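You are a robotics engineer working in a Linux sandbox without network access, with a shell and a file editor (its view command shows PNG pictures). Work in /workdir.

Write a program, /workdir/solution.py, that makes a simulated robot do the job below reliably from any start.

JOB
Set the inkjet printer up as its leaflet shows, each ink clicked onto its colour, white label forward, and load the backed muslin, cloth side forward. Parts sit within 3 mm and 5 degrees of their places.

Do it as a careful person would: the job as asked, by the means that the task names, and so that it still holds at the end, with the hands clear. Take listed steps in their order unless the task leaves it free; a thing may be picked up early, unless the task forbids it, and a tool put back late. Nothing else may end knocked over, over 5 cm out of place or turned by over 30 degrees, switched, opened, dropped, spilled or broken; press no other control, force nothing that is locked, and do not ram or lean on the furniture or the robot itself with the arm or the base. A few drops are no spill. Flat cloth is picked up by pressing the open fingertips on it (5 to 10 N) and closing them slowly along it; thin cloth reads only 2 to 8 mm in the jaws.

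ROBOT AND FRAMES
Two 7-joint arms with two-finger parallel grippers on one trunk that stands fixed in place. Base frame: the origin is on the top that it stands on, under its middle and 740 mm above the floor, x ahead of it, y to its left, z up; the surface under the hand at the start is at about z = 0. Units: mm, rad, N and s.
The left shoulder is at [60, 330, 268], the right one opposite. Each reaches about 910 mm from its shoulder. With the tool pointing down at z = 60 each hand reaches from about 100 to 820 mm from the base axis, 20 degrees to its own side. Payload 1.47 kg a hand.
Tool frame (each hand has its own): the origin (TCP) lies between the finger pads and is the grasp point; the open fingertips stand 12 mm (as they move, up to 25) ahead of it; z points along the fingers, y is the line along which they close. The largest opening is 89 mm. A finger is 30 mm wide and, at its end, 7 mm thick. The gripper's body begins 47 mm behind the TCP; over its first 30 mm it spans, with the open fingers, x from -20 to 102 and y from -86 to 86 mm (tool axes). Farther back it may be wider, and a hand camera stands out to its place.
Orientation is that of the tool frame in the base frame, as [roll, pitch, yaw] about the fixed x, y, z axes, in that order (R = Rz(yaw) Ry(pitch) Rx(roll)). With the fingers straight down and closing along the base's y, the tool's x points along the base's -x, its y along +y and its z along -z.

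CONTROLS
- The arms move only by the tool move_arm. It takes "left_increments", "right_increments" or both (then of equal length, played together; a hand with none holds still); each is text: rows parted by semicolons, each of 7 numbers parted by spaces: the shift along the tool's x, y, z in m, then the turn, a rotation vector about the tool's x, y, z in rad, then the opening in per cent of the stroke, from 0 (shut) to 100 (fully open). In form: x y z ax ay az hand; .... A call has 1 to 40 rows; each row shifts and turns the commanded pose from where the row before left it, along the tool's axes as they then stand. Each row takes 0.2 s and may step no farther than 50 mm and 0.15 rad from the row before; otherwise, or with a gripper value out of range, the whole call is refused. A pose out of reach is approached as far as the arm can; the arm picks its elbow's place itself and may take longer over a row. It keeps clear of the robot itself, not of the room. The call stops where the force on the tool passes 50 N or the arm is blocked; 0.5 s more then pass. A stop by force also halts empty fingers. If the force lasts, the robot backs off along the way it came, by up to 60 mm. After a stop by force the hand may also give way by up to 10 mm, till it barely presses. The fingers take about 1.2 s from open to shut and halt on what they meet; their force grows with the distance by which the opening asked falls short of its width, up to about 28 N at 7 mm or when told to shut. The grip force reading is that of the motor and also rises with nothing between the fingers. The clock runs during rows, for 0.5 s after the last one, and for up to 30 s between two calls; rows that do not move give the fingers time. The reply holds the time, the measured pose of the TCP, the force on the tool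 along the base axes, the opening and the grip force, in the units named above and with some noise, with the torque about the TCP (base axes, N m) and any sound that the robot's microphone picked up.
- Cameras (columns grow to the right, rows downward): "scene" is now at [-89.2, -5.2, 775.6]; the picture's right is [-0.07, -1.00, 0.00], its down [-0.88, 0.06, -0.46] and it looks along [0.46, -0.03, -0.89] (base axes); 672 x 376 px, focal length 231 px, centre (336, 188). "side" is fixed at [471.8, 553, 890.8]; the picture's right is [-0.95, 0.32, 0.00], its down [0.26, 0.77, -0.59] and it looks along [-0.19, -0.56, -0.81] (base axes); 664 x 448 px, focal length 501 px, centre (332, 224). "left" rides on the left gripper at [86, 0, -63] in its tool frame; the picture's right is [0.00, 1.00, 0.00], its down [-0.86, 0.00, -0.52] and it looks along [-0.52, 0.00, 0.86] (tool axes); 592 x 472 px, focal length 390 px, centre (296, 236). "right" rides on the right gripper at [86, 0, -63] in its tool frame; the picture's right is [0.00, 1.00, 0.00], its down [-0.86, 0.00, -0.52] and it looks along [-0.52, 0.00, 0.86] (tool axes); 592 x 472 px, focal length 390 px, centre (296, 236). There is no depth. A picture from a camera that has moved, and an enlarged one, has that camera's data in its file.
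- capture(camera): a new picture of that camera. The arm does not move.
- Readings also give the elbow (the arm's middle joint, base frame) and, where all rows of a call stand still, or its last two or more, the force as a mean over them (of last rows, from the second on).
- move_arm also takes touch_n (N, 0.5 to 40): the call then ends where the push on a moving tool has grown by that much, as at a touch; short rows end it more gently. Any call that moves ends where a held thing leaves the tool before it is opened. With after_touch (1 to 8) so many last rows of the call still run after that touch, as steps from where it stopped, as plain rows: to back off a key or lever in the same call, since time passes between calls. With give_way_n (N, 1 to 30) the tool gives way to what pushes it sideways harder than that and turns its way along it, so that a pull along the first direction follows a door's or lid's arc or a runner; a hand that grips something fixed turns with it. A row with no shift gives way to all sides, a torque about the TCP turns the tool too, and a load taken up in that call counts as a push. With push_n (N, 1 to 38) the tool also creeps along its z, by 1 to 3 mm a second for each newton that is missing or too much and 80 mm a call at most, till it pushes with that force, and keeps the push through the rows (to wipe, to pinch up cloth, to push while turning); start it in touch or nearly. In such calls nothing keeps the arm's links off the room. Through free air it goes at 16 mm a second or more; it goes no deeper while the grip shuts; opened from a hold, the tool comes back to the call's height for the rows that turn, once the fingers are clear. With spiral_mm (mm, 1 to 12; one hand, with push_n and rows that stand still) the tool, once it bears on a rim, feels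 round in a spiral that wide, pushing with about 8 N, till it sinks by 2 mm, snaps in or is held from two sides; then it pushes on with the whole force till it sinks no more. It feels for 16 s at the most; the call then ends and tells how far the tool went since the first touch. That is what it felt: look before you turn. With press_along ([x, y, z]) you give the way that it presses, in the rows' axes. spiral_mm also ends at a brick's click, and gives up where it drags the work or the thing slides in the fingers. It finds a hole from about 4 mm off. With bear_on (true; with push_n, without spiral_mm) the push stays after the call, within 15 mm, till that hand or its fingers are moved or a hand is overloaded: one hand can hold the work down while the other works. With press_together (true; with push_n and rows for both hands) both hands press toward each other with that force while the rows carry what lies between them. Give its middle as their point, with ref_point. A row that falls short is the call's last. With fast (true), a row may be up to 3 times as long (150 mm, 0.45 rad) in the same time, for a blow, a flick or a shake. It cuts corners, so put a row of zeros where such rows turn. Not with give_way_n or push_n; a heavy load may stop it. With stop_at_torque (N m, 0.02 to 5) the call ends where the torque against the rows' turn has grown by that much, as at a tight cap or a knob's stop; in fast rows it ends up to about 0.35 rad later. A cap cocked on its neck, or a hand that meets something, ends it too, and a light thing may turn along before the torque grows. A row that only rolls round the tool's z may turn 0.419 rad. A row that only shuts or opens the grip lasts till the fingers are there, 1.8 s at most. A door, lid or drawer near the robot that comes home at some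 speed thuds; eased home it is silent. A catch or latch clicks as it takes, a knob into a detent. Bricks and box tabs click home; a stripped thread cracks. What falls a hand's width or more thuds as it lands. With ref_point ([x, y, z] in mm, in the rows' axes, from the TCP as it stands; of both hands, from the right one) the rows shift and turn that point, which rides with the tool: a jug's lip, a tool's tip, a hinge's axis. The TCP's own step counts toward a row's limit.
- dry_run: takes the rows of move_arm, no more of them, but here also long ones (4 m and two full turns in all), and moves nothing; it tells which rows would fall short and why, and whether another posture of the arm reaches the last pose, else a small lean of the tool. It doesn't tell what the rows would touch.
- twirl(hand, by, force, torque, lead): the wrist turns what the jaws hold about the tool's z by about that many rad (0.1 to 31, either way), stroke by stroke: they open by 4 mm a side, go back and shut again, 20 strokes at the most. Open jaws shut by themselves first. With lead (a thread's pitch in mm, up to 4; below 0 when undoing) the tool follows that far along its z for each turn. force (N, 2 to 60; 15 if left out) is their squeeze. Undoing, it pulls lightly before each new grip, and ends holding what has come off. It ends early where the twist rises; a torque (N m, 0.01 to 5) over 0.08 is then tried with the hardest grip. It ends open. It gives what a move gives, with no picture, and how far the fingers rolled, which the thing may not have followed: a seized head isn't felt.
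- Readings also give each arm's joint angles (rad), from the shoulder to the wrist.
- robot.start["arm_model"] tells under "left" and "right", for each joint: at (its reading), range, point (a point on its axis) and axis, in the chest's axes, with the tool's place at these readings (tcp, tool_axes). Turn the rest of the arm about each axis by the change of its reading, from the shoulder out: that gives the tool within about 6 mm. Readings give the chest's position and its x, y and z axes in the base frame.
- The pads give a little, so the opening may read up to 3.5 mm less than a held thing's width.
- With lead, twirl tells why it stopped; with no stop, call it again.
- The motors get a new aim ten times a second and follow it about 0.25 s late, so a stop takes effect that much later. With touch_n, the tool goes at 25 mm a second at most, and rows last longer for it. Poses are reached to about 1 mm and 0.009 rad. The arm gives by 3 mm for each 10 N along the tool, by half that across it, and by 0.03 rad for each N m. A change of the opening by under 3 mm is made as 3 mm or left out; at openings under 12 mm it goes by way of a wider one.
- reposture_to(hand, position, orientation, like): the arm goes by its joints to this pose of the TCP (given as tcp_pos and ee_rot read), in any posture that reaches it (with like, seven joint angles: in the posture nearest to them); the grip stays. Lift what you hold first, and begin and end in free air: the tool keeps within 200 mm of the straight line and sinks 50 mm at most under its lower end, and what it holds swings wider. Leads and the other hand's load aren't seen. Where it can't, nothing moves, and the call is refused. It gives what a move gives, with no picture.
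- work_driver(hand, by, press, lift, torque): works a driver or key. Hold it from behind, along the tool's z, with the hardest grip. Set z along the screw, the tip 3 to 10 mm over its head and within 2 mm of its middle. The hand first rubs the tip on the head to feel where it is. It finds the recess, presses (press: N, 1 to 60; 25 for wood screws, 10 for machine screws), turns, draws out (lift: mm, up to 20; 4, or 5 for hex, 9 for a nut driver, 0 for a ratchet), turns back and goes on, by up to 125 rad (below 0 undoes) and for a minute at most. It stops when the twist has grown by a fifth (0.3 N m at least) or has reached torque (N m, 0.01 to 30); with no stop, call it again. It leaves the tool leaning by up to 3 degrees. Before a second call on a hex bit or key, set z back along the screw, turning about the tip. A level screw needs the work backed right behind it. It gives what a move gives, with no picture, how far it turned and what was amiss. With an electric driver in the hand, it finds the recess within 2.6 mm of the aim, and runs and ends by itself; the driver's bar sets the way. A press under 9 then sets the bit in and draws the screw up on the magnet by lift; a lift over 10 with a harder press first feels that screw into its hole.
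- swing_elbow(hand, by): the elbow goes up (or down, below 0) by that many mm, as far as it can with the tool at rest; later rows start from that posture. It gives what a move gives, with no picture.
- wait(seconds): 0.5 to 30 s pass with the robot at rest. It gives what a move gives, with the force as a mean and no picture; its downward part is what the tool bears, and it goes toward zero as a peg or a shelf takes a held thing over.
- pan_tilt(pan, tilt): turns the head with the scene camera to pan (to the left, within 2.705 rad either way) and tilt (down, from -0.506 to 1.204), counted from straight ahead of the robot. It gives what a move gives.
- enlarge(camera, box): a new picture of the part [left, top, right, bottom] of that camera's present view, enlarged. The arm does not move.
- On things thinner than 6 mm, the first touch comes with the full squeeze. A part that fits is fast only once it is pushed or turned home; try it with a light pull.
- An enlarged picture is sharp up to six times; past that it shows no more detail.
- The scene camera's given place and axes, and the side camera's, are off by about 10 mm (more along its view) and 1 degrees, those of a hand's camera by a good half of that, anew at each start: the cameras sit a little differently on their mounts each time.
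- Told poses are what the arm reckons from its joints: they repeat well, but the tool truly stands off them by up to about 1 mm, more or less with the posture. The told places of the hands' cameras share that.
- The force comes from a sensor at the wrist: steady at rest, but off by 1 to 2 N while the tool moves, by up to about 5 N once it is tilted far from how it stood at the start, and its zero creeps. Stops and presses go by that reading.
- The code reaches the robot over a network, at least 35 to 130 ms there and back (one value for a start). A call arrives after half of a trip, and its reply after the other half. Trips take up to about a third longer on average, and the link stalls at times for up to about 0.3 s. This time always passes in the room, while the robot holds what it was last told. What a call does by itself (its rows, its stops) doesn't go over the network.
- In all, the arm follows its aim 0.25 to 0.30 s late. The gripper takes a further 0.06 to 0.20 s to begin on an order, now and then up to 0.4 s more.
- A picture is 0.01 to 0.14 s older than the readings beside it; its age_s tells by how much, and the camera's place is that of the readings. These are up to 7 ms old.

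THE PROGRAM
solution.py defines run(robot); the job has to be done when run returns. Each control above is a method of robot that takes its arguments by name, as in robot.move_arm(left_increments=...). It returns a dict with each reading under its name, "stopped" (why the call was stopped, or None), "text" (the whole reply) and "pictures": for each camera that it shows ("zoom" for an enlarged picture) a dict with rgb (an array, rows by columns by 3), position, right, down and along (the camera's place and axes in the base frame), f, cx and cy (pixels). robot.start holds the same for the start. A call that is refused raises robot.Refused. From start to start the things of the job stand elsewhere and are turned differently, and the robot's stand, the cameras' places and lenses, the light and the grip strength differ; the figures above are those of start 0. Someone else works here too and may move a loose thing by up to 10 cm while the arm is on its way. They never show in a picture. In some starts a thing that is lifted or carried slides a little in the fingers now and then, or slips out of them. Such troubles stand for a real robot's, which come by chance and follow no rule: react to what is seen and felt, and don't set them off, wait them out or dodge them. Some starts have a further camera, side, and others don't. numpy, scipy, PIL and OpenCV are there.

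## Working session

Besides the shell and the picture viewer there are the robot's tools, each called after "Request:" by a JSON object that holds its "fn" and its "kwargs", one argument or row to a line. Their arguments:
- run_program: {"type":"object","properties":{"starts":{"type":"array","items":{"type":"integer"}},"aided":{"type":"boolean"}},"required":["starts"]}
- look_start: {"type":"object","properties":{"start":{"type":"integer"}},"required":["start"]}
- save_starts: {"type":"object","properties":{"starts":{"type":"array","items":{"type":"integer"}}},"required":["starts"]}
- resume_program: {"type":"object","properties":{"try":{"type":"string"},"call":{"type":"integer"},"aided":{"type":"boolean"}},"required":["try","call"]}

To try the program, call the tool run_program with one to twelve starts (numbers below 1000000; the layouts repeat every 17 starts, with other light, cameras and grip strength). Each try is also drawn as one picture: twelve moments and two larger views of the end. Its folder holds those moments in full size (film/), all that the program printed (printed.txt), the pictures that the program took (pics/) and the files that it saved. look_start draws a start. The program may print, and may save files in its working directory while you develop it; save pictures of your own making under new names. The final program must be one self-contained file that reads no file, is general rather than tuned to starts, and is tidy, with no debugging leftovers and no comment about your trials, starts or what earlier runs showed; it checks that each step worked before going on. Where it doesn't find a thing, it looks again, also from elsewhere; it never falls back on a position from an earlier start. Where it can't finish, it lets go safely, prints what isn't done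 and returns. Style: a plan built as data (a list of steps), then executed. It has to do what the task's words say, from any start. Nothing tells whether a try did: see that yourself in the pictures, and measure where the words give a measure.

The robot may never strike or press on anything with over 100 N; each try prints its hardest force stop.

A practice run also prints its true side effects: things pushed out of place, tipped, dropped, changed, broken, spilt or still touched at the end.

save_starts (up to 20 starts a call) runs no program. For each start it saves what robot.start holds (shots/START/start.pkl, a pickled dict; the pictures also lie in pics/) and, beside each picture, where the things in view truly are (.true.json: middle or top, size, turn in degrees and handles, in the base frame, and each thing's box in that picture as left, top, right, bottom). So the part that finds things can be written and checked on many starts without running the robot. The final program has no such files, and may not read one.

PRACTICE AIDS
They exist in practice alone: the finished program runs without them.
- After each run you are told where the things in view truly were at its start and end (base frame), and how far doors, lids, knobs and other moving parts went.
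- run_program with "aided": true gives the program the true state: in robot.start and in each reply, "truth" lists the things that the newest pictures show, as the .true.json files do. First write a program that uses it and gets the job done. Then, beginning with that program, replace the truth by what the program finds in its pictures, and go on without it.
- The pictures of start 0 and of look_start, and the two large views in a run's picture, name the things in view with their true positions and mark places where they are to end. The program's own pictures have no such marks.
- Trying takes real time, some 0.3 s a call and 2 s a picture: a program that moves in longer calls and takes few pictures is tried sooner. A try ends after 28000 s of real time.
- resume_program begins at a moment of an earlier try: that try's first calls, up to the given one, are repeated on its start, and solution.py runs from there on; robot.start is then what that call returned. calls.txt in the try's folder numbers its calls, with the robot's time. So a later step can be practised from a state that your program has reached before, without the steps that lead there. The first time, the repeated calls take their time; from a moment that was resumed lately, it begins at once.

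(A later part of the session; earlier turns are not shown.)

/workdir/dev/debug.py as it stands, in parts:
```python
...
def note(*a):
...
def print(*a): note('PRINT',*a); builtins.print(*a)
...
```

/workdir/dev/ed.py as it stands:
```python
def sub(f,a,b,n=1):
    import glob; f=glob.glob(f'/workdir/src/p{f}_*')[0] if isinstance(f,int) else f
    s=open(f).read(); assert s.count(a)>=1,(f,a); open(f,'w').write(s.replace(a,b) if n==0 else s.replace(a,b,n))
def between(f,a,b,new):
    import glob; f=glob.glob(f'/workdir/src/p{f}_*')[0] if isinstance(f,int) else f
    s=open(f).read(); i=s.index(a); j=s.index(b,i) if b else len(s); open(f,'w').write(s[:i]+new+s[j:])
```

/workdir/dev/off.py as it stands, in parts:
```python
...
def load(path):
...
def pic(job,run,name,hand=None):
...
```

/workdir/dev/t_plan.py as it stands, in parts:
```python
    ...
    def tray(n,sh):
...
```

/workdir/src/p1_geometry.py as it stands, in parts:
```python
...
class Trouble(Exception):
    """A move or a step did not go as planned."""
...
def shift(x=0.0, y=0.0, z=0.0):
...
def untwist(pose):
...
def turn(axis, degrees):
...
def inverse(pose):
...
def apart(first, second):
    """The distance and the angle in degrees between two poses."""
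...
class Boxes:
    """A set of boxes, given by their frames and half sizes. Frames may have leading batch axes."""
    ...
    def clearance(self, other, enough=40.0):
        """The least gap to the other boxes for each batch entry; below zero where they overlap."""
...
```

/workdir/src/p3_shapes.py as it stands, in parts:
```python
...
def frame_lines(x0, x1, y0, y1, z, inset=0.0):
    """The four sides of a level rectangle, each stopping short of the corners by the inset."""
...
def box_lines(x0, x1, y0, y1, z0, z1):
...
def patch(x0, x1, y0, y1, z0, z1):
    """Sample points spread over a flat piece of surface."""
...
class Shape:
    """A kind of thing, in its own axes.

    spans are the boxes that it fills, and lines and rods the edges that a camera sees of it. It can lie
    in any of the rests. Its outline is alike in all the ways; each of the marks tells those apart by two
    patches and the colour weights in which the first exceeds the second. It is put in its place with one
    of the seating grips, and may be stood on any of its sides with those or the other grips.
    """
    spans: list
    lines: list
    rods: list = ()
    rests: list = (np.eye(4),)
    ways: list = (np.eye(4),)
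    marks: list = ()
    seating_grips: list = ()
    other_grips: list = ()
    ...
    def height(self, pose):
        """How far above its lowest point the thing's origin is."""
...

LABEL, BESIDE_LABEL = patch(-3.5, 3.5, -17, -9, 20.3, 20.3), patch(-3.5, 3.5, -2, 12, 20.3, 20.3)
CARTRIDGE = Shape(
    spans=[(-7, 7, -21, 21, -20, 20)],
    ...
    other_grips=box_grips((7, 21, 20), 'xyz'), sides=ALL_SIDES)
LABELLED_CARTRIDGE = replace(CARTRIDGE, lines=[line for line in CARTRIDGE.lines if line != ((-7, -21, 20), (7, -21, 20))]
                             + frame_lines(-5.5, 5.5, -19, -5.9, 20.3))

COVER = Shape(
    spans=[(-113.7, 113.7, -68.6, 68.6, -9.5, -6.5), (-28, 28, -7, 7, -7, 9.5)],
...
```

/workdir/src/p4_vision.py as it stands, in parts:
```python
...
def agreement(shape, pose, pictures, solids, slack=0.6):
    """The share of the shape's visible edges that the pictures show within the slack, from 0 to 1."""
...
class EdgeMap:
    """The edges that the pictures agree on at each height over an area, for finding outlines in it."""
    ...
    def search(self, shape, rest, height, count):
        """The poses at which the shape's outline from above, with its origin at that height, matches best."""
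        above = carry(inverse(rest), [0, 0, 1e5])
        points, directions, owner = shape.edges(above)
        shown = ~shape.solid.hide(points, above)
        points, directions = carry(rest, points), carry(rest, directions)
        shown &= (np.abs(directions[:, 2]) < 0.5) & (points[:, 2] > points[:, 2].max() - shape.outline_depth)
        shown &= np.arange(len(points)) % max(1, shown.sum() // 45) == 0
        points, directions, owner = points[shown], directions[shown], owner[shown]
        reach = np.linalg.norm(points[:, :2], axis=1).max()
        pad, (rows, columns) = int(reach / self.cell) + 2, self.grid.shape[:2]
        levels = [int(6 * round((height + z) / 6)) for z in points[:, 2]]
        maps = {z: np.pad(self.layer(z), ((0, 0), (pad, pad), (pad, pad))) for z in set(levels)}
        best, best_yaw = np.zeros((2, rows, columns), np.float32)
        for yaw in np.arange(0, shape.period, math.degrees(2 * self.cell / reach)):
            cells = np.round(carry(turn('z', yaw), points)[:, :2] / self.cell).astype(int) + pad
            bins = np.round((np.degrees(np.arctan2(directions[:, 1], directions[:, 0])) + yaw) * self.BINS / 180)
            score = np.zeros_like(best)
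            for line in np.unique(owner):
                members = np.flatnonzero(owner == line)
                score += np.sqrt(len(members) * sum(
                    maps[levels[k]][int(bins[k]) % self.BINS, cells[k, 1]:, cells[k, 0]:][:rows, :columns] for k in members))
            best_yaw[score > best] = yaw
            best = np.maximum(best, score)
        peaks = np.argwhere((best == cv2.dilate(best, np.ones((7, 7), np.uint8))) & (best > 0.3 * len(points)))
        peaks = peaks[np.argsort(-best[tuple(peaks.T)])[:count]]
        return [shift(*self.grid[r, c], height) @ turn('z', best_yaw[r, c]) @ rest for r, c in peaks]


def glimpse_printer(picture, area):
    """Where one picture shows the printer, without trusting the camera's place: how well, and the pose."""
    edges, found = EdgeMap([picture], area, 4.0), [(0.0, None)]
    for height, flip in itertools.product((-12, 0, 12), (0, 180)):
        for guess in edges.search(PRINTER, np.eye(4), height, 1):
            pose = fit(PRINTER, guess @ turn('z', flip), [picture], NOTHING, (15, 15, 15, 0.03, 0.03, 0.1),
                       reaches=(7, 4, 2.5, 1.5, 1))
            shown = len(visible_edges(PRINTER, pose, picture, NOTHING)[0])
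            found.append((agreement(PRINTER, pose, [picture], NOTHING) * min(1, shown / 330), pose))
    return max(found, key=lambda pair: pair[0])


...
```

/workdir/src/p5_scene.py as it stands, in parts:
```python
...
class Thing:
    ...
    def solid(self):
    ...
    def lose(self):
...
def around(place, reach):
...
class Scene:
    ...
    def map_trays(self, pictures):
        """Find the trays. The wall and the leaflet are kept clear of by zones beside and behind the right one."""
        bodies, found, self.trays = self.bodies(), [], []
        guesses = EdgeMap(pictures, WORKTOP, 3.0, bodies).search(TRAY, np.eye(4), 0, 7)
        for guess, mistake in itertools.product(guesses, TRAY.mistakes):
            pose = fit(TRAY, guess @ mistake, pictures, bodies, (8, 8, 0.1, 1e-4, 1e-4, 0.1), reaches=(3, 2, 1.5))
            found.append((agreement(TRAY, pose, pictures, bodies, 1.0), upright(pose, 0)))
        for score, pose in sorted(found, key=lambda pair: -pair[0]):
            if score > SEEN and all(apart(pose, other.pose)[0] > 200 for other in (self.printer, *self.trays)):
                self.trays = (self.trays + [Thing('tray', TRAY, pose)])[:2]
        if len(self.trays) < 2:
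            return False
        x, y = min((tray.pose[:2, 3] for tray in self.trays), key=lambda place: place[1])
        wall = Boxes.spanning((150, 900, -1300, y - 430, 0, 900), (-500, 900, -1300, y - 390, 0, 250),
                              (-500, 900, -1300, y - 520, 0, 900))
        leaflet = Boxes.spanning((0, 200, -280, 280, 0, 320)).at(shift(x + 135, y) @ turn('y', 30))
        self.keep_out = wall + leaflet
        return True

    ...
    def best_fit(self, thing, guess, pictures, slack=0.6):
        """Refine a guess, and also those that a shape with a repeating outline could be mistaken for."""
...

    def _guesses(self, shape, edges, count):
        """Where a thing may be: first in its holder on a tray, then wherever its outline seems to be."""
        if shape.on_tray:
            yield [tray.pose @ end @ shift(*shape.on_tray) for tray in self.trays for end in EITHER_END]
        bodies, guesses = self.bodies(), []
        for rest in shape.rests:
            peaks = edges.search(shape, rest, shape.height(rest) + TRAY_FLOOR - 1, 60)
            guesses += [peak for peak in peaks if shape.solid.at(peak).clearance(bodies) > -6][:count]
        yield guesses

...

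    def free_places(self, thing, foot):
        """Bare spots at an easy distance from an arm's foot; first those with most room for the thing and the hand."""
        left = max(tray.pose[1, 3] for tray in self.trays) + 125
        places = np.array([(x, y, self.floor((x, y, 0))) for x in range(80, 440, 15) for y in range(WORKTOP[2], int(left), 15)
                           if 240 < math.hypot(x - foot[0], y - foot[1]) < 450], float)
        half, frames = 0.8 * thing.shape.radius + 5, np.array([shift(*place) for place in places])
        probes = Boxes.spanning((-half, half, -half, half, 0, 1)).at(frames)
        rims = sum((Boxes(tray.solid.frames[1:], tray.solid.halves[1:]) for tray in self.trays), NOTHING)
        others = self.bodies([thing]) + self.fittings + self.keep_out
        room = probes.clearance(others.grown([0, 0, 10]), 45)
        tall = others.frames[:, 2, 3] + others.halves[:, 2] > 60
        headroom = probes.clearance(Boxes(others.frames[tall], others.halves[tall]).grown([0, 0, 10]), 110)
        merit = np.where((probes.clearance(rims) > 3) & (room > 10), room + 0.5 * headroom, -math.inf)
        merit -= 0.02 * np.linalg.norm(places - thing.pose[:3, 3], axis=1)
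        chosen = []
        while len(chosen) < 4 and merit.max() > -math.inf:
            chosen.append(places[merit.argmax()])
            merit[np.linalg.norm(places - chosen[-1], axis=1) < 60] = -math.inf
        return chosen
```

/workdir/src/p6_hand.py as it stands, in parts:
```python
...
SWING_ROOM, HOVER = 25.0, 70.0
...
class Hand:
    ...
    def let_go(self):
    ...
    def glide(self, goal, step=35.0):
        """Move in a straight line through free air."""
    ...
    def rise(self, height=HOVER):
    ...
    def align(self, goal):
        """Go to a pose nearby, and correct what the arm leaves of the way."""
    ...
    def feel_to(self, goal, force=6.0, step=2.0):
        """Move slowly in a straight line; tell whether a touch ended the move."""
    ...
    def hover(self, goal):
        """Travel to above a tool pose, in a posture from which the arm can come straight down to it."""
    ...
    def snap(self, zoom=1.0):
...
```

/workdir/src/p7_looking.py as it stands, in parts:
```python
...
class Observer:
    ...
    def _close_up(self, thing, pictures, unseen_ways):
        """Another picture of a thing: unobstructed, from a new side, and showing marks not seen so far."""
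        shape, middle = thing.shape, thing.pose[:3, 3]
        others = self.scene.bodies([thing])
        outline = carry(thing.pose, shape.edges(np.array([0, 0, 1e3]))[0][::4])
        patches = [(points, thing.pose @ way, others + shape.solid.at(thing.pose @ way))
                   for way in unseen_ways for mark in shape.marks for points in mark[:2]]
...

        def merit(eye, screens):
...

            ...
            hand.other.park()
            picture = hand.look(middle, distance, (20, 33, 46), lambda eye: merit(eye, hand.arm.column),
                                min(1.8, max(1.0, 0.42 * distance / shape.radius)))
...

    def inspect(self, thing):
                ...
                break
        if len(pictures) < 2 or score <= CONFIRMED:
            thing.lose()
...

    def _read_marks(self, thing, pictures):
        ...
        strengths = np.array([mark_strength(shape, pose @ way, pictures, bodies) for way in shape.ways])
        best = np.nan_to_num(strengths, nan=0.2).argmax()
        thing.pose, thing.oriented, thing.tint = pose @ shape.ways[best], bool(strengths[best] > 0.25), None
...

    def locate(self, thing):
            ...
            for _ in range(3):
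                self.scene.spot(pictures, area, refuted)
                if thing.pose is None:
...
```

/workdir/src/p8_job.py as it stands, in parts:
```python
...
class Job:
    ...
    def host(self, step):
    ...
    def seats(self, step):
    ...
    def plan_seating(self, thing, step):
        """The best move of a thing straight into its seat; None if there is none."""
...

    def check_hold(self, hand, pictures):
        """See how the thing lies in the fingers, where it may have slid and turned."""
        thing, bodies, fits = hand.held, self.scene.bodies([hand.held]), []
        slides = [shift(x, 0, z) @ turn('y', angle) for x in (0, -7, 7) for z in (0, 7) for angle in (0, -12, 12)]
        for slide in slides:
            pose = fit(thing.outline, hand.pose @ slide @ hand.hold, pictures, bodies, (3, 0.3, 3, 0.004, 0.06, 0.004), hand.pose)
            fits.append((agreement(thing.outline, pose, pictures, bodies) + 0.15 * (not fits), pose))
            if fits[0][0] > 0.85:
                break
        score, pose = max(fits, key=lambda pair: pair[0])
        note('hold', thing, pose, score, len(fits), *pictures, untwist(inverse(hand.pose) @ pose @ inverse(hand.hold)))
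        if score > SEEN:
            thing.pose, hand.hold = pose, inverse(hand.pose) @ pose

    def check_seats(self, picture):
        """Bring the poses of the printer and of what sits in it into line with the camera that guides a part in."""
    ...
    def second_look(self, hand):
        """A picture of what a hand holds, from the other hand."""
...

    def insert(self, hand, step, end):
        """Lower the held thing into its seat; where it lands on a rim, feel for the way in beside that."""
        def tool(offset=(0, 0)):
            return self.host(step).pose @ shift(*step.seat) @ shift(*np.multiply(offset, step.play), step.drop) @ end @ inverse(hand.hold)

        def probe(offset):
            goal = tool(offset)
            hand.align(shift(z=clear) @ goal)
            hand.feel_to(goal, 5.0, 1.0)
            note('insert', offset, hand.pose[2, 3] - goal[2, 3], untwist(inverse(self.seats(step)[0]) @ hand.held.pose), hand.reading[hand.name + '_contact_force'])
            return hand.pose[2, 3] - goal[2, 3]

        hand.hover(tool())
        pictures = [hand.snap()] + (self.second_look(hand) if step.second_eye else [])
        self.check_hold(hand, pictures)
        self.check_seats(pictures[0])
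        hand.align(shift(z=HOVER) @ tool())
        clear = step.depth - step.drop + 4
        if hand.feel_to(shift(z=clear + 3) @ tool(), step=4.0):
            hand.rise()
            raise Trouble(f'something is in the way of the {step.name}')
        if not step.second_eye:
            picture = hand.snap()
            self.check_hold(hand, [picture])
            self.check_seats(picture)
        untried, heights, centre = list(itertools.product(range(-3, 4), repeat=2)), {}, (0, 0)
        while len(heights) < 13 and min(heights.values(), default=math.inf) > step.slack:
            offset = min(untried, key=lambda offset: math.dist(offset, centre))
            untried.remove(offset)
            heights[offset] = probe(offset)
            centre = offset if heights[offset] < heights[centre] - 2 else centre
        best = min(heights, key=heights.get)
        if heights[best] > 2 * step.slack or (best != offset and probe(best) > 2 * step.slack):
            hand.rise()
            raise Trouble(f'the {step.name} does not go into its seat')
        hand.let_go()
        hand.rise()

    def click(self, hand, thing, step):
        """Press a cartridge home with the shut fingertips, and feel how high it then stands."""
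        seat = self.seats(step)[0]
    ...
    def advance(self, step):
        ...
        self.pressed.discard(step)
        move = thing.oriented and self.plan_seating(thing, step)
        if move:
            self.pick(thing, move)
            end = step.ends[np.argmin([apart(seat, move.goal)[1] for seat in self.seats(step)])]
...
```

```bash
cd /workdir; python3 - <<'E'
exec(open('/workdir/dev/ed.py').read())
between(3,"LABEL, BESIDE_LABEL =","CARTRIDGE = Shape(","""LABEL, BESIDE_LABEL = patch(-3.5, 3.5, -14, -8.5, 20.3, 20.3), patch(-3.5, 3.5, -3, 3, 20.3, 20.3)
""")
between(3,"LABELLED_CARTRIDGE =","COVER = Shape(","""LABELLED_CARTRIDGE = replace(CARTRIDGE, lines=frame_lines(-5.5, 5.5, -19, -5.9, 20.3) + [
    (begin, end) for begin, end in box_lines(-7, 7, -20.87, 20.87, -19.87, 19.87) if end[1] > 0 or begin[2] < 0])

""")
sub(3,"""    of the seating grips, and may be stood on any of its sides with those or the other grips.
""","""    of the seating grips, and may be stood on any of its sides with those or the other grips. Edges are
    sampled at the spacing, and none counts for more than say samples.
""")
sub(4,"""        return [shift(*self.grid[r, c], height) @ turn('z', best_yaw[r, c]) @ rest for r, c in peaks]""",
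"""        return [(best[r, c] / len(points), shift(*self.grid[r, c], height) @ turn('z', best_yaw[r, c]) @ rest) for r, c in peaks]""")
sub(4,'''"""The poses at which the shape's outline from above, with its origin at that height, matches best."""''','''"""Where the shape's outline from above, with its origin at that height, matches best: scores and poses."""''')
sub(4,"for guess in edges.search(PRINTER","for _, guess in edges.search(PRINTER")
sub(5,"for guess, mistake in itertools.product(guesses, TRAY.mistakes):","for (_, guess), mistake in itertools.product(guesses, TRAY.mistakes):")
between(5,"    def _guesses(","    def free_places(",'''    def fits_in(self, thing, pose):
        """Whether a thing could be at a pose without cutting into another."""
        return thing.shape.solid.at(pose).clearance(self.bodies([thing]) + TABLE) > -3.5

    def _guesses(self, shape, searches, count):
        """Where a thing may be: first in its holder on a tray, then wherever its outline seems to be."""
        if shape.on_tray:
            yield [tray.pose @ end @ shift(*shape.on_tray) for tray in self.trays for end in EITHER_END]
        bodies, guesses = self.bodies(), []
        for (edges, floors, leans), rest in itertools.product(searches, shape.rests):
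            peaks = [peak for floor, lean in itertools.product(floors, leans)
                     for peak in edges.search(shape, lean @ rest, shape.height(lean @ rest) + floor, 60 // len(floors))]
            poses = np.reshape([pose for _, pose in sorted(peaks, key=lambda peak: -peak[0])], (-1, 4, 4))
            guesses += list(poses[shape.solid.at(poses).clearance(bodies) > -6][:count])
        yield guesses

    def spot(self, pictures, area, refuted=(), fallen=False):
        """Give each lost thing the best pose that the pictures offer in an area, but none at a refuted place.

        A thing that has fallen is also sought leaning, and on and in the printer.
        """
        edges = EdgeMap(pictures, area, 1.5, self.bodies())
        searches = [(edges, [TRAY_FLOOR - 1], [np.eye(4)])]
        if fallen:
            inside = EdgeMap(pictures, around(self.printer.pose[:3, 3], 150), 1.5, self.bodies())
            leans = [turn('x', 30) @ turn('z', yaw) for yaw in (0, 90)]
            searches += [(edges, [TRAY_FLOOR - 1], leans), (inside, range(34, 100, 6), [np.eye(4)]), (inside, range(34, 80, 10), leans)]
        for shape in (SHEET, SUPPORT, ROLLER, HEAD, PAD, COVER, CARTRIDGE):
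            lost = [thing for thing in self.things if thing.shape is shape and thing.pose is None]
            for guesses in self._guesses(shape, searches, len(lost) + 4) if lost else ():
                fits = [self.best_fit(lost[0], guess, pictures, 1.0) for guess in guesses]
                for score, pose in sorted(fits, key=lambda pair: -pair[0]):
                    fresh = all(np.linalg.norm(pose[:3, 3] - place) > 8 for place in refuted)
                    if lost and score > SEEN and fresh and self.fits_in(lost[0], pose):
                        lost.pop(0).pose = pose
                        note('spotted', pose, score)
                if not lost:
                    break

''')
sub(7,"self.scene.spot(pictures, area, refuted)","self.scene.spot(pictures, area, refuted, place is not None)")
sub(7,"(20, 33, 46), lambda","(10, 22, 34, 46), lambda")
sub(7,"if len(pictures) < 2 or score <= CONFIRMED:","if len(pictures) < 2 or score <= CONFIRMED or not self.scene.fits_in(thing, pose):")
sub(7,"best = np.nan_to_num(strengths, nan=0.2).argmax()","best = 0 if thing.oriented and strengths[0] > 0.25 else np.nan_to_num(strengths, nan=0.2).argmax()")
between(8,"    def check_hold","    def check_seats",'''    def check_hold(self, hand, pictures):
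        """See how the thing lies in the fingers, where it may have slid and turned."""
        thing, bodies, fits = hand.held, self.scene.bodies([hand.held]), []
        shape = replace(thing.outline, spacing=thing.shape.spacing / 2, say=6)
        for x, z, angle in itertools.product((0, -3.5, 3.5, -7, 7), (0, -3.5, 3.5, 7), (0, -8, 8)):
            guess = hand.pose @ shift(x, 0, z + 15) @ turn('y', angle) @ shift(z=-15) @ hand.hold
            pose = fit(shape, guess, pictures, bodies, (3, 1, 3, 0.002, 0.06, 0.002), hand.pose, (2.5, 1.5, 1))
            fits.append((agreement(shape, pose, pictures, bodies, 0.3) - 0.007 * sum(apart(pose, thing.pose)), pose))
        score, pose = max(fits, key=lambda pair: pair[0])
        note('hold', thing, pose, score, *pictures, untwist(inverse(hand.pose @ hand.hold) @ pose))
        if score > 0.25:
            thing.pose, hand.hold = pose, inverse(hand.pose) @ pose

''')
between(8,"    def insert","    def click",'''    def insert(self, hand, step, end):
        """Lower the held thing into its seat. Where it lands on a rim, feel beside that, then look again."""
        def tool(offset=(0, 0)):
            beside = shift(*np.multiply(offset, step.play), step.drop)
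            return self.host(step).pose @ shift(*step.seat) @ beside @ end @ inverse(hand.hold)

        def look():
            pictures = [hand.snap()] + (self.second_look(hand) if step.second_eye else [])
            self.check_hold(hand, pictures)
            self.check_seats(pictures[0])

        def probe(offset):
            hand.align(shift(z=clear) @ tool(offset))
            hand.feel_to(tool(offset), 4.0, 1.0)
            note('insert', offset, hand.pose[2, 3] - tool()[2, 3], untwist(inverse(self.seats(step)[0]) @ hand.held.pose), hand.reading[hand.name + '_contact_force'])
            return hand.pose[2, 3] - tool()[2, 3]

        clear = step.depth - step.drop + 4
        hand.hover(tool())
        look()
        hand.align(shift(z=HOVER) @ tool())
        if hand.feel_to(shift(z=clear + 3) @ tool(), step=4.0):
            hand.rise()
            raise Trouble(f'something is in the way of the {step.name}')
        for attempt in range(3):
            if attempt or not step.second_eye:
                look()
            untried, heights, best = list(itertools.product(range(-2, 3), repeat=2)), {}, (0, 0)
            while len(heights) < 5 + 4 * attempt and heights.get(best, math.inf) > step.slack:
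                offset = min(untried, key=lambda offset: math.dist(offset, best) + 0.01 * abs(offset[1]))
                untried.remove(offset)
                heights[offset] = probe(offset)
                best = offset if heights[offset] < heights[best] - 1 or heights[offset] <= step.slack else best
            if step.ink and heights[best] < 3.5:
                if best != offset:
                    probe(best)
                hand.feel_to(shift(z=-15) @ hand.pose, 32.0, 1.0)
                heights[best] = hand.pose[2, 3] - tool()[2, 3] + step.slack + 1
                note('wedge', hand.pose[2, 3] - tool()[2, 3], hand.reading[hand.name + '_contact_force'], hand.reading['stopped'])
                hand.glide(hand.pose)
            if heights[best] <= step.slack:
                hand.let_go()
                hand.rise()
                return
            hand.glide(shift(z=clear + 3) @ tool(best), 5.0)
        hand.rise()
        raise Trouble(f'the {step.name} does not go into its seat')

''')
sub(8,"""        move = thing.oriented and self.plan_seating(thing, step)
        if move:
""","""        space = Boxes(step.shape.solid.frames @ shift(z=20), step.shape.solid.halves + [0, 0, 20]).at(self.seats(step)[0])
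        intruders = [other for other in self.loose if other is not thing and other.pose is not None and other.solid.clearance(space) < 1]
        thing = intruders[0] if intruders else thing
        move = thing.oriented and not intruders and self.plan_seating(thing, step)
        if move:
""")
E
grep -n "_rows\|def _through" -A0 src/p6_hand.py | head -20
```

```text
89:    def _through(self, poses):
--
94:    def _rows(self, goal, step):
--
114:        stopped = self._order('move_arm', **self._rows(goal, step))['stopped']
--
116:            self._order('move_arm', **self._rows(goal, step))
--
131:        return bool(self._order('move_arm', **self._rows(goal, step), touch_n=force)['stopped'])
--
134:        return 'would fall short: row' not in self.robot.dry_run(**self._rows(goal, 35.0))['text']
```

```bash
cd /workdir; python3 - <<'E'
exec(open('/workdir/dev/ed.py').read())
sub(8,"                hand.glide(hand.pose)\n","")
E
for d in runs/011* runs/012* runs/014* runs/015* runs/016*; do echo $d $(ls -l --time-style=+%H:%M:%S -tr $d/pics/*.png $d/*.jpg $d/*.pkl $d/log.txt 2>/dev/null | awk '{print $6}' | sed -n '1p;$p') $(tail -1 $d/calls.txt); done; cat > dev/t11.py <<'E'
exec(open('/workdir/dev/off.py').read())
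def note(*a): print(*[x[:3,3] if isinstance(x,np.ndarray) else x for x in a])
job=load('016_start19/'+[os.path.basename(f) for f in glob.glob('/workdir/runs/016_start19/state*') if '1942' in f][0])
t=min((t for t in job.loose if t.pose is not None),key=lambda t:abs(t.pose[0,3]-285)+abs(t.pose[1,3]+22)); t.lose()
fs=sorted((int(os.path.basename(f).split('_')[0]),os.path.basename(f)[:-4]) for f in glob.glob('/workdir/runs/016_start19/pics/*.png')); fs=[n for k,n in fs if 2010<k<2060]; print(fs)
ps=[pic(job,'016_start19',n) for n in fs if 'zoom' not in n][:3]; print([p.eye for p in ps])
t0=time.time(); job.scene.spot(ps,around(t.last_place,190),(),True); print(time.time()-t0,t.pose)
E
python3 dev/t11.py
```

```text
runs/011_start17 00:00:00 04:21:13 94 136.6 s reposture_to
runs/011_start18 00:00:00 04:21:11 92 129.7 s reposture_to
runs/011_start19 00:00:00 04:21:16 91 130.2 s reposture_to
runs/011_start20 00:00:00 04:21:21 96 133.1 s move_arm
runs/011_start21 00:00:00 04:21:20 95 140.4 s reposture_to
runs/011_start23 00:00:00 04:21:08 94 136.1 s reposture_to
runs/011_start24 00:00:00 04:21:00 88 122.2 s move_arm
runs/011_start25 00:00:00 04:21:15 91 129.7 s move_arm
runs/012_start17 00:00:00 05:23:19 553 840.9 s enlarge
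runs/012_start19 00:00:00 05:22:08 763 991.0 s wait
runs/014_start19 00:00:00 05:54:07 920 1248.5 s wait
runs/014_start20 00:00:00 05:47:31 836 1107.6 s wait
runs/015_start19 00:00:00 06:25:17 1575 1987.9 s wait
runs/016_start19 00:00:00 08:05:31 2766 3590.1 s wait
['2019_zoom', '2022_zoom', '2025_zoom', '2028_right', '2031_right', '2035_right', '2042_zoom', '2045_zoom', '2048_zoom', '2051_zoom', '2054_zoom']
[array([344.94, -52.85, 392.77]), array([376.07, 144.65, 347.51]), array([116.75,  67.47, 347.82])]
spotted [286.27 -38.65  65.69] 0.8453706876035396
3.5144383907318115 [[  0.01  -1.    -0.06 286.27]
 [ -0.12  -0.07   0.99 -38.65]
 [ -0.99  -0.    -0.12  65.69]
 [  0.     0.     0.     1.  ]]
```

```bash
cd /workdir; ls; ls src dev runs | head -100; wc -l src/*; cat dev/stub.py; cat dev/resume.txt 2>/dev/null
```

```text
dev
pics
runs
shots
solution.py
src
start0
view
dev:
__pycache__
both.sh
cal.pkl
col.pkl
collect.py
debug.py
ed.py
lay.py
lg.sh
lib.py
m1.pkl
m1.py
m2.pkl
m2.py
m3.pkl
m3.py
m4.py
m5.py
mos.py
o.py
off.py
plan.sh
resume.txt
stub.py
t1.py
t10.py
t11.py
t2.py
t3.py
t4.py
t5.py
t6.py
t7.py
t8.py
t9.py
t_arm.py
t_det.py
t_dim.py
t_plan.py
t_pr.py
t_pr2.py
t_sc.py
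t_sh.py
tools.py
x0.py
x1.py

runs:
002_start2
003_start2
004_start2
005_start2
006_start2
007_start2
008_start2
009_start2
010_start22
010_start26
011_start17
011_start18
011_start19
011_start20
011_start21
011_start23
011_start24
011_start25
012_start17
012_start19
013_start17
014_start19
014_start20
015_start19
016_start19

src:
p1_geometry.py
p2_arm.py
p3_shapes.py
p4_vision.py
p5_scene.py
p6_hand.py
p7_looking.py
p8_job.py
  135 src/p1_geometry.py
  130 src/p2_arm.py
  197 src/p3_shapes.py
  261 src/p4_vision.py
  194 src/p5_scene.py
  284 src/p6_hand.py
  184 src/p7_looking.py
  437 src/p8_job.py
 1822 total
import glob
for f in sorted(glob.glob('/workdir/src/p*.py'))+['/workdir/dev/debug.py']: exec(compile(open(f).read(),f,'exec'))
/workdir/runs/015_start19/state1133.pkl
```

```bash
cd /workdir; cat src/p8*
```

```text
# ---------------------------------------------------------------- the plan

INKS = {'black': (0.2, 0.2, 0.21), 'grey': (0.58, 0.6, 0.64), 'blue': (0.2, 0.66, 0.95),
        'pink': (0.88, 0.3, 0.62), 'yellow': (1.02, 0.9, 0.15), 'red': (0.82, 0.27, 0.19)}


@dataclass(eq=False)
class Step:
    """One thing to put in its seat. Steps with the same number in the leaflet may come in any order."""
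    number: int
    name: str
    shape: Shape
    seat: tuple
    depth: float
    host: Shape = PRINTER
    ends: tuple = EITHER_END[:1]
    drop: float = 0.3
    play: tuple = (1.0, 1.0)
    slack: float = 4.0
    second_eye: bool = False
    ink: str = None


PLAN = [
    Step(2, 'feed roller', ROLLER, (0, 22, 66), depth=14),
    Step(3, 'waste pad', PAD, (72, -36, 56), depth=20, ends=EITHER_END),
    Step(4, 'print head', HEAD, (-35, -36, 48), depth=12),
    *[Step(5, f'{ink} ink', CARTRIDGE, (x, 0, 14), depth=17, host=HEAD, drop=11, play=(1, 1.5), slack=1.5, ink=ink)
      for ink, x in zip(INKS, SLOTS)],
    Step(6, 'cover', COVER, (0, -17, 100.5), depth=4, ends=EITHER_END, play=(0.5, 0.5), slack=1.2, second_eye=True),
    Step(7, 'sheet support', SUPPORT, (0, 84, 121), depth=27, ends=EITHER_END, play=(2, 2), second_eye=True),
    Step(8, 'muslin sheet', SHEET, (0, 64, 124), depth=45, drop=1.0, play=(2, 2), second_eye=True),
]


# ---------------------------------------------------------------- the job

class Blocked(Trouble):
    """No grip fits a thing where it lies."""


@dataclass
class Move:
    hand: Hand
    grip: Grip
    goal: np.ndarray
    cost: float

    @classmethod
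    def cheapest(cls, hand, grips, goals, costs):
        """A list of the best move in a table of costs by goal and grip; empty if none can be made."""
        goal, grip = np.unravel_index(costs.argmin(), costs.shape)
        return [cls(hand, grips[grip], goals[goal], costs.min())] if np.isfinite(costs.min()) else []


def mismatch(tint, ink):
    """How unlike an ink's colour a tint is, allowing for some glare."""
    if tint is None:
        return 0.6
    return min(np.linalg.norm(np.log((tint + 0.1) / ((np.array(INKS[ink]) + glare) / (1 + glare) + 0.1))) + glare / 2
               for glare in (0, 0.1, 0.2, 0.35))


class Job:
    def __init__(self, robot):
        self.scene = Scene([Thing('ink cartridge' if step.ink else step.name, step.shape) for step in PLAN])
        self.hands = {name: Hand(robot, name, self.scene) for name in HANDS}
        self.hands['left'].other, self.hands['right'].other = self.hands['right'], self.hands['left']
        self.observer = Observer(self.scene, self.hands)
        self.undone, self.failed_tools, self.pressed = list(PLAN), [], set()

    @property
    def loose(self):
        return [thing for thing in self.scene.things if thing.seat is None]

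    def host(self, step):
        return next(thing for thing in (self.scene.printer, *self.scene.things) if thing.shape is step.host)

    def seats(self, step):
        return [self.host(step).pose @ shift(*step.seat) @ end for end in step.ends]

    def _match(self, step):
        things = [thing for thing in self.loose if thing.shape is step.shape]
        if not step.ink:
            return things[0]
        inks = [other.ink for other in self.undone if other.ink]
        _, order = linear_sum_assignment([[mismatch(thing.tint, ink) for thing in things] for ink in inks])
        return things[order[inks.index(step.ink)]]

    def choose(self, step):
        """The thing for a step, after a close look at every loose thing whose place is in doubt."""
        for thing in self.loose:
            if not thing.inspected:
                with contextlib.suppress(Trouble):
                    self.observer.locate(thing)
                thing.inspected = True
        if self._match(step).pose is None:
            self.observer.locate(self._match(step))
        thing = self._match(step)
        if thing.pose is None:
            raise Trouble(f'the {step.name} was not found')
        return thing

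    def _costs(self, hand, thing, poses, grips, margin=APPROACH):
        """The cost of each grip (columns) on the thing at each pose (rows)."""
        tools = (np.reshape(poses, (-1, 1, 4, 4)) @ np.array([grip.pose for grip in grips])).reshape(-1, 4, 4)
        obstacles = self.scene.solids([thing]) + hand.other.arm.column
        costs = hand.costs(tools, list(grips) * len(poses), margin, obstacles)
        for name, failed in self.failed_tools:
            costs += 4 * (np.abs(tools - failed) < [0.1, 0.1, 0.1, 5]).all((1, 2)) * (name == hand.name)
        return costs.reshape(len(poses), len(grips))

    def _rests(self, hand, thing, sides):
        """The poses in which a thing may be stood on free spots, with each of the sides up."""
        return [shift(*place) @ shift(z=thing.shape.height(side)) @ turn('z', yaw) @ side
                for place in self.scene.free_places(thing, hand.arm.foot) for side in sides for yaw in range(0, 360, 30)]

    def plan_seating(self, thing, step):
        """The best move of a thing straight into its seat; None if there is none."""
        goals, grips, moves = [shift(z=step.drop) @ seat for seat in self.seats(step)], thing.shape.seating_grips, []
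        for hand in self.hands.values():
            costs = self._costs(hand, thing, [thing.pose], grips) + self._costs(hand, thing, goals, grips, RELEASE)
            moves += Move.cheapest(hand, grips, goals, costs)
        return min(moves, key=lambda move: move.cost, default=None)

    def plan_regrasp(self, thing):
        """The first of the cheapest chain of moves between free spots that leaves a thing ready to be seated."""
        shape = thing.shape
        grips = [*shape.seating_grips, *shape.other_grips]
        for hand in self.observer.hands_for(thing.pose[:3, 3]):
            picks = self._costs(hand, thing, [thing.pose], grips)
            for sides in (shape.sides[:1], shape.sides) if np.isfinite(picks).any() else ():
                rests = [rest for rest in self._rests(hand, thing, sides) if max(apart(rest, thing.pose)) > 20]
                if not rests:
                    break
                costs = self._costs(hand, thing, rests, grips) + 1
                ahead = costs[:, :len(shape.seating_grips)].min(1, keepdims=True)
                for _ in range(2):
                    ahead = np.minimum(ahead, (costs + (costs + ahead).min(0)).min(1, keepdims=True))
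                for move in Move.cheapest(hand, grips, rests, picks + costs + ahead):
                    return move
        return None

    def plan_drag(self, thing):
        """A slide of a thing under the shut fingertips, to where a grip fits it; None if there is none."""
        top = shift(*thing.pose[:2, 3], carry(thing.pose, thing.shape.corners)[:, 2].max() + 3)
        grips = [Grip(inverse(thing.pose) @ top @ turn('z', yaw) @ turn('y', 180 + lean) @ shift(15 * np.sign(lean), 0, -tip_reach(0)), 0)
                 for yaw in range(0, 360, 15) for lean in (-45, -30, -15, 0, 15, 30)]
        obstacles = self.scene.solids([thing]) + sum((hand.arm.column for hand in self.hands.values()), NOTHING)
        raised, goals = shift(z=1.5) @ thing.pose, []
        for angle, length in itertools.product(np.radians(range(0, 360, 30)), (30, 60)):
            path = [shift(*share * length * np.array([math.cos(angle), math.sin(angle)])) for share in (0, 0.2, 0.5, 1)]
            room = thing.shape.solid.at(np.array(path) @ raised).clearance(obstacles)
            if room.min() > min(room[0], 1) - 0.2 and room[-1] > 1:
                goals.append(path[-1] @ thing.pose)
        if not goals or thing.shape.height(thing.pose) > 12:
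            return None
        ahead = np.min([self._costs(hand, thing, goals, thing.shape.other_grips) for hand in self.hands.values()], (0, 2))
        moves = [move for hand in self.hands.values() for move in Move.cheapest(
            hand, grips, goals, self._costs(hand, thing, [thing.pose], grips) + self._costs(hand, thing, goals, grips) + ahead[:, None])]
        return min(moves, key=lambda move: move.cost, default=None)

    def approach(self, thing, move):
        """Hover over a thing, see that it is still there, and come down to the grip, feeling for anything in the way."""
        hand, grip, shape = move.hand, move.grip, thing.outline
        hand.other.park()
        hand.open_to(grip.opening(APPROACH))
        self.failed_tools.append((hand.name, thing.pose @ grip.pose))
        hand.hover(thing.pose @ grip.pose)
        pictures, bodies = [hand.snap()], self.scene.bodies([thing])
        pose = fit(shape, thing.pose, pictures, bodies, (1.5, 1.5, 0.1, 1e-3, 1e-3, 0.02), reaches=(3, 1.5, 1))
        score = agreement(shape, pose, pictures, bodies)
        note('hover', thing, pose, score, pictures[0], hand.name, hand.pose[:3, 2])
        thing.inspected = thing.clicked = False
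        if score < 0.35 or apart(pose, thing.pose)[0] > 3.5:
            raise Trouble(f'the {thing.name} is no longer where it was')
        thing.pose, goal = pose, pose @ grip.pose
        hand.align(shift(z=HOVER) @ goal)
        if not hand.can_glide(goal):
            raise Trouble(f'the {hand.name} arm cannot come down to the {thing.name}')
        hand.feel_to(goal, step=3.0)
        if apart(hand.pose, goal)[0] > 2.5:
            hand.rise()
            for other in self.loose:
                other.inspected = False
            raise Trouble(f'the fingers met something on their way to the {thing.name}')

    def pick(self, thing, move):
        self.approach(thing, move)
        taken = move.hand.take(thing, move.grip)
        if taken:
            self.failed_tools.pop()
        move.hand.rise()
        if not taken:
            raise Trouble(f'the fingers missed the {thing.name}')

    def drag(self, thing, move):
        """Bear lightly on a thing with the shut fingertips and slide it along."""
        hand = move.hand
        self.approach(thing, move)
        hand.open_to(0)
        if hand.feel_to(shift(z=-8) @ hand.pose, 4.0, 1.0):
            hand.feel_to(shift(*(move.goal - thing.pose)[:2, 3], -3.5) @ hand.pose, 25.0, 3.0)
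            note('drag', hand.reading[hand.name + '_contact_force'])
            thing.pose = move.goal
        hand.rise()

    def check_hold(self, hand, pictures):
        """See how the thing lies in the fingers, where it may have slid and turned."""
        thing, bodies, fits = hand.held, self.scene.bodies([hand.held]), []
        shape = replace(thing.outline, spacing=thing.shape.spacing / 2, say=6)
        for x, z, angle in itertools.product((0, -3.5, 3.5, -7, 7), (0, -3.5, 3.5, 7), (0, -8, 8)):
            guess = hand.pose @ shift(x, 0, z + 15) @ turn('y', angle) @ shift(z=-15) @ hand.hold
            pose = fit(shape, guess, pictures, bodies, (3, 1, 3, 0.002, 0.06, 0.002), hand.pose, (2.5, 1.5, 1))
            fits.append((agreement(shape, pose, pictures, bodies, 0.3) - 0.007 * sum(apart(pose, thing.pose)), pose))
        score, pose = max(fits, key=lambda pair: pair[0])
        note('hold', thing, pose, score, *pictures, untwist(inverse(hand.pose @ hand.hold) @ pose))
        if score > 0.25:
            thing.pose, hand.hold = pose, inverse(hand.pose) @ pose

    def check_seats(self, picture):
        """Bring the poses of the printer and of what sits in it into line with the camera that guides a part in."""
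        printer = self.scene.printer
        for thing, spread in [(printer, 1.5)] + [(thing, 0.3) for thing in self.scene.things if thing.seat is not None]:
            if thing is not printer:
                thing.pose = printer.pose @ thing.seat
            if thing.shape in (PRINTER, HEAD):
                bodies = self.scene.bodies([thing])
                pose = fit(thing.shape, thing.pose, [picture], bodies, (spread, spread, 1e-3, 1e-5, 1e-5, spread / 200),
                           reaches=(2 * spread + 0.5, 1.5, 1))
                score = agreement(thing.shape, pose, [picture], bodies)
                note('host', thing, pose, score, picture, untwist(inverse(thing.pose) @ pose))
                if score > SEEN:
                    thing.pose = pose

    def second_look(self, hand):
        """A picture of what a hand holds, from the other hand."""
        pose = hand.held.pose
        broad = pose[:3, np.ptp(hand.held.shape.corners, axis=0).argmin()]
        outline, screens = carry(pose, hand.held.shape.corners), hand.boxes() + self.scene.bodies([hand.held])
        picture = hand.other.look(pose[:3, 3], 330, (40, 55, 70), lambda eye: 2 * abs(unit(eye - pose[:3, 3]) @ broad)
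                                  - 4 * screens.hide(outline, eye).mean())
        hand.other.park()
        return [picture] if picture else []

    def set_down(self, hand, goal, anyhow=False):
        """Stand the held thing on a free spot, or anyhow on whatever it meets there, and let go of it."""
        hand.hover(goal @ inverse(hand.hold))
        self.check_hold(hand, [hand.snap()])
        tool = goal @ inverse(hand.hold)
        hand.align(shift(z=HOVER) @ tool)
        if not hand.feel_to(shift(z=8) @ tool, step=4.0):
            hand.feel_to(shift(z=-1) @ tool, 4.0, 1.0)
        note('down', hand.held, hand.held.pose, hand.pose[2, 3] - tool[2, 3])
        if hand.pose[2, 3] - tool[2, 3] > 5 and not anyhow:
            hand.rise()
            raise Trouble('the spot was not free')
        hand.let_go()
        hand.rise()

    def insert(self, hand, step, end):
        """Lower the held thing into its seat. Where it lands on a rim, feel beside that, then look again."""
        def tool(offset=(0, 0)):
            beside = shift(*np.multiply(offset, step.play), step.drop)
            return self.host(step).pose @ shift(*step.seat) @ beside @ end @ inverse(hand.hold)

        def look():
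            pictures = [hand.snap()] + (self.second_look(hand) if step.second_eye else [])
            self.check_hold(hand, pictures)
            self.check_seats(pictures[0])

        def probe(offset):
            hand.align(shift(z=clear) @ tool(offset))
            hand.feel_to(tool(offset), 4.0, 1.0)
            note('insert', offset, hand.pose[2, 3] - tool()[2, 3], untwist(inverse(self.seats(step)[0]) @ hand.held.pose), hand.reading[hand.name + '_contact_force'])
            return hand.pose[2, 3] - tool()[2, 3]

        clear = step.depth - step.drop + 4
        hand.hover(tool())
        look()
        hand.align(shift(z=HOVER) @ tool())
        if hand.feel_to(shift(z=clear + 3) @ tool(), step=4.0):
            hand.rise()
            raise Trouble(f'something is in the way of the {step.name}')
        for attempt in range(3):
            if attempt or not step.second_eye:
                look()
            untried, heights, best = list(itertools.product(range(-2, 3), repeat=2)), {}, (0, 0)
            while len(heights) < 5 + 4 * attempt and heights.get(best, math.inf) > step.slack:
                offset = min(untried, key=lambda offset: math.dist(offset, best) + 0.01 * abs(offset[1]))
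                untried.remove(offset)
                heights[offset] = probe(offset)
                best = offset if heights[offset] < heights[best] - 1 or heights[offset] <= step.slack else best
            if step.ink and heights[best] < 3.5:
                if best != offset:
                    probe(best)
                hand.feel_to(shift(z=-15) @ hand.pose, 32.0, 1.0)
                heights[best] = hand.pose[2, 3] - tool()[2, 3] + step.slack + 1
                note('wedge', hand.pose[2, 3] - tool()[2, 3], hand.reading[hand.name + '_contact_force'], hand.reading['stopped'])
            if heights[best] <= step.slack:
                hand.let_go()
                hand.rise()
                return
            hand.glide(shift(z=clear + 3) @ tool(best), 5.0)
        hand.rise()
        raise Trouble(f'the {step.name} does not go into its seat')

    def click(self, hand, thing, step):
        """Press a cartridge home with the shut fingertips, and feel how high it then stands."""
        seat = self.seats(step)[0]
        grips = pinch((0, 0, 20), 'x', 0)
        top = seat @ grips[self._costs(hand, thing, [shift(z=4) @ seat], grips).argmin()].pose
        if apart(hand.pose, top)[1] > 20 or apart(hand.pose, top)[0] > 100:
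            hand.other.park()
            hand.hover(top)
        hand.open_to(0)
        hand.align(shift(z=22) @ top)
        for presses in range(3):
            hand.feel_to(shift(z=-4) @ top, 4.0, 1.0)
            height = hand.pose[2, 3] - top[2, 3]
            note('top', height, hand.reading[hand.name + '_contact_force'])
            if presses == 2 or not 2.2 < height < 14.5:
                break
            hand.stay(6, push_n=38, give_way_n=1)
            note('push', hand.pose[2, 3] - top[2, 3], hand.reading[hand.name + '_contact_force'])
            hand.glide(shift(z=14) @ top)
        hand.rise()
        thing.pose, thing.inspected, thing.clicked = shift(z=max(height, 0)) @ seat, False, abs(height) < 2.2

    def misplacement(self, thing, step):
        """How far a thing is from its seat: across, upward and in degrees."""
        seat = min(self.seats(step), key=lambda seat: apart(seat, thing.pose)[1])
        offset = thing.pose[:3, 3] - seat[:3, 3]
        return np.linalg.norm(offset[:2]), offset[2], apart(seat, thing.pose)[1]

    def free(self, thing):
        """Slide a thing that no grip fits into the open, or else move its nearest loose neighbour away."""
        move = self.plan_drag(thing)
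        if move:
            return self.drag(thing, move)
        others = [other for other in self.loose if other is not thing and other.pose is not None]
        for other in sorted(others, key=lambda other: thing.solid.clearance(other.solid, 80)):
            move = thing.solid.clearance(other.solid, 80) < 60 and self.plan_regrasp(other)
            if move:
                self.pick(other, move)
                return self.set_down(move.hand, move.goal)
        thing.inspected = False
        raise Trouble(f'no grip fits the {thing.name} where it lies')

    def advance(self, step):
        """Bring a step nearer its end by one move; tell whether its thing is seen to sit in its seat."""
        thing = self.choose(step)
        across, upward, degrees = self.misplacement(thing, step)
        note('advance', step.name, thing.tint, across, upward, degrees)
        if across < 2.8 and degrees < 4.5 and thing.oriented:
            if thing.clicked or (upward < 2.8 and not step.ink):
                seat = min(self.seats(step), key=lambda seat: apart(seat, thing.pose)[1])
                thing.seat = inverse(self.scene.printer.pose) @ seat
                return True
            if step.ink and upward < 15 and step not in self.pressed:
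                self.pressed.add(step)
                self.click(self.observer.hands_for(thing.pose[:3, 3])[0], thing, step)
                return False
        self.pressed.discard(step)
        space = Boxes(step.shape.solid.frames @ shift(z=20), step.shape.solid.halves + [0, 0, 20]).at(self.seats(step)[0])
        intruders = [other for other in self.loose if other is not thing and other.pose is not None and other.solid.clearance(space) < 1]
        thing = intruders[0] if intruders else thing
        move = thing.oriented and not intruders and self.plan_seating(thing, step)
        if move:
            self.pick(thing, move)
            end = step.ends[np.argmin([apart(seat, move.goal)[1] for seat in self.seats(step)])]
            self.insert(move.hand, step, end)
            if step.ink:
                self.click(move.hand, thing, step)
            return False
        move = self.plan_regrasp(thing)
        if not move:
            raise Blocked(thing)
        self.pick(thing, move)
        self.set_down(move.hand, move.goal)
        return False

    def put_away(self):
        """Set down whatever a hand still holds, where it came from or else on a free spot."""
        for hand in (hand for hand in self.hands.values() if hand.held):
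            thing, grip = hand.held, Grip(inverse(hand.hold), hand.grip.width)
            goals = self._rests(hand, thing, [levelled(thing.pose) * [1, 1, 1, 0] + np.diag([0, 0, 0, 1])])
            goals = [goals[k] for k in np.argsort(self._costs(hand, thing, goals, [grip], RELEASE)[:, 0])[:2]]
            for attempt, goal in enumerate([hand.source, *goals, hand.source]):
                if hand.held:
                    with contextlib.suppress(Trouble):
                        self.set_down(hand, goal, anyhow=attempt > 1)

    def work_through(self, steps):
        """Do steps of one number, putting off those whose things lie wedged between others."""
        moves, blocked = dict.fromkeys(steps, 0), 0
        while steps:
            step = steps[0]
            moves[step] += 1
            if moves[step] > 14:
                raise Trouble(f'the {step.name} could not be put in its seat')
            try:
                try:
                    if self.advance(step):
                        self.undone.remove(steps.pop(0))
                    blocked = 0
                except Blocked as block:
                    blocked += 1
                    if blocked < len(steps):
                        steps.append(steps.pop(0))
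                    else:
                        self.free(*block.args)
            except Trouble as trouble:
                print(f'{step.name}: {trouble}')
                self.put_away()
                if any(hand.held for hand in self.hands.values()):
                    raise

    def finish(self):
        self.put_away()
        for hand in self.hands.values():
            with contextlib.suppress(Trouble):
                hand.park()


def run(robot):
    job = Job(robot)
    try:
        job.observer.explore()
        for _, steps in itertools.groupby(PLAN, key=lambda step: step.number):
            job.work_through(list(steps))
    except Trouble as trouble:
        print(f'Stopped: {trouble}')
    job.finish()
    print('Not done: ' + ', '.join(step.name for step in job.undone) if job.undone else 'All steps are done.')
```

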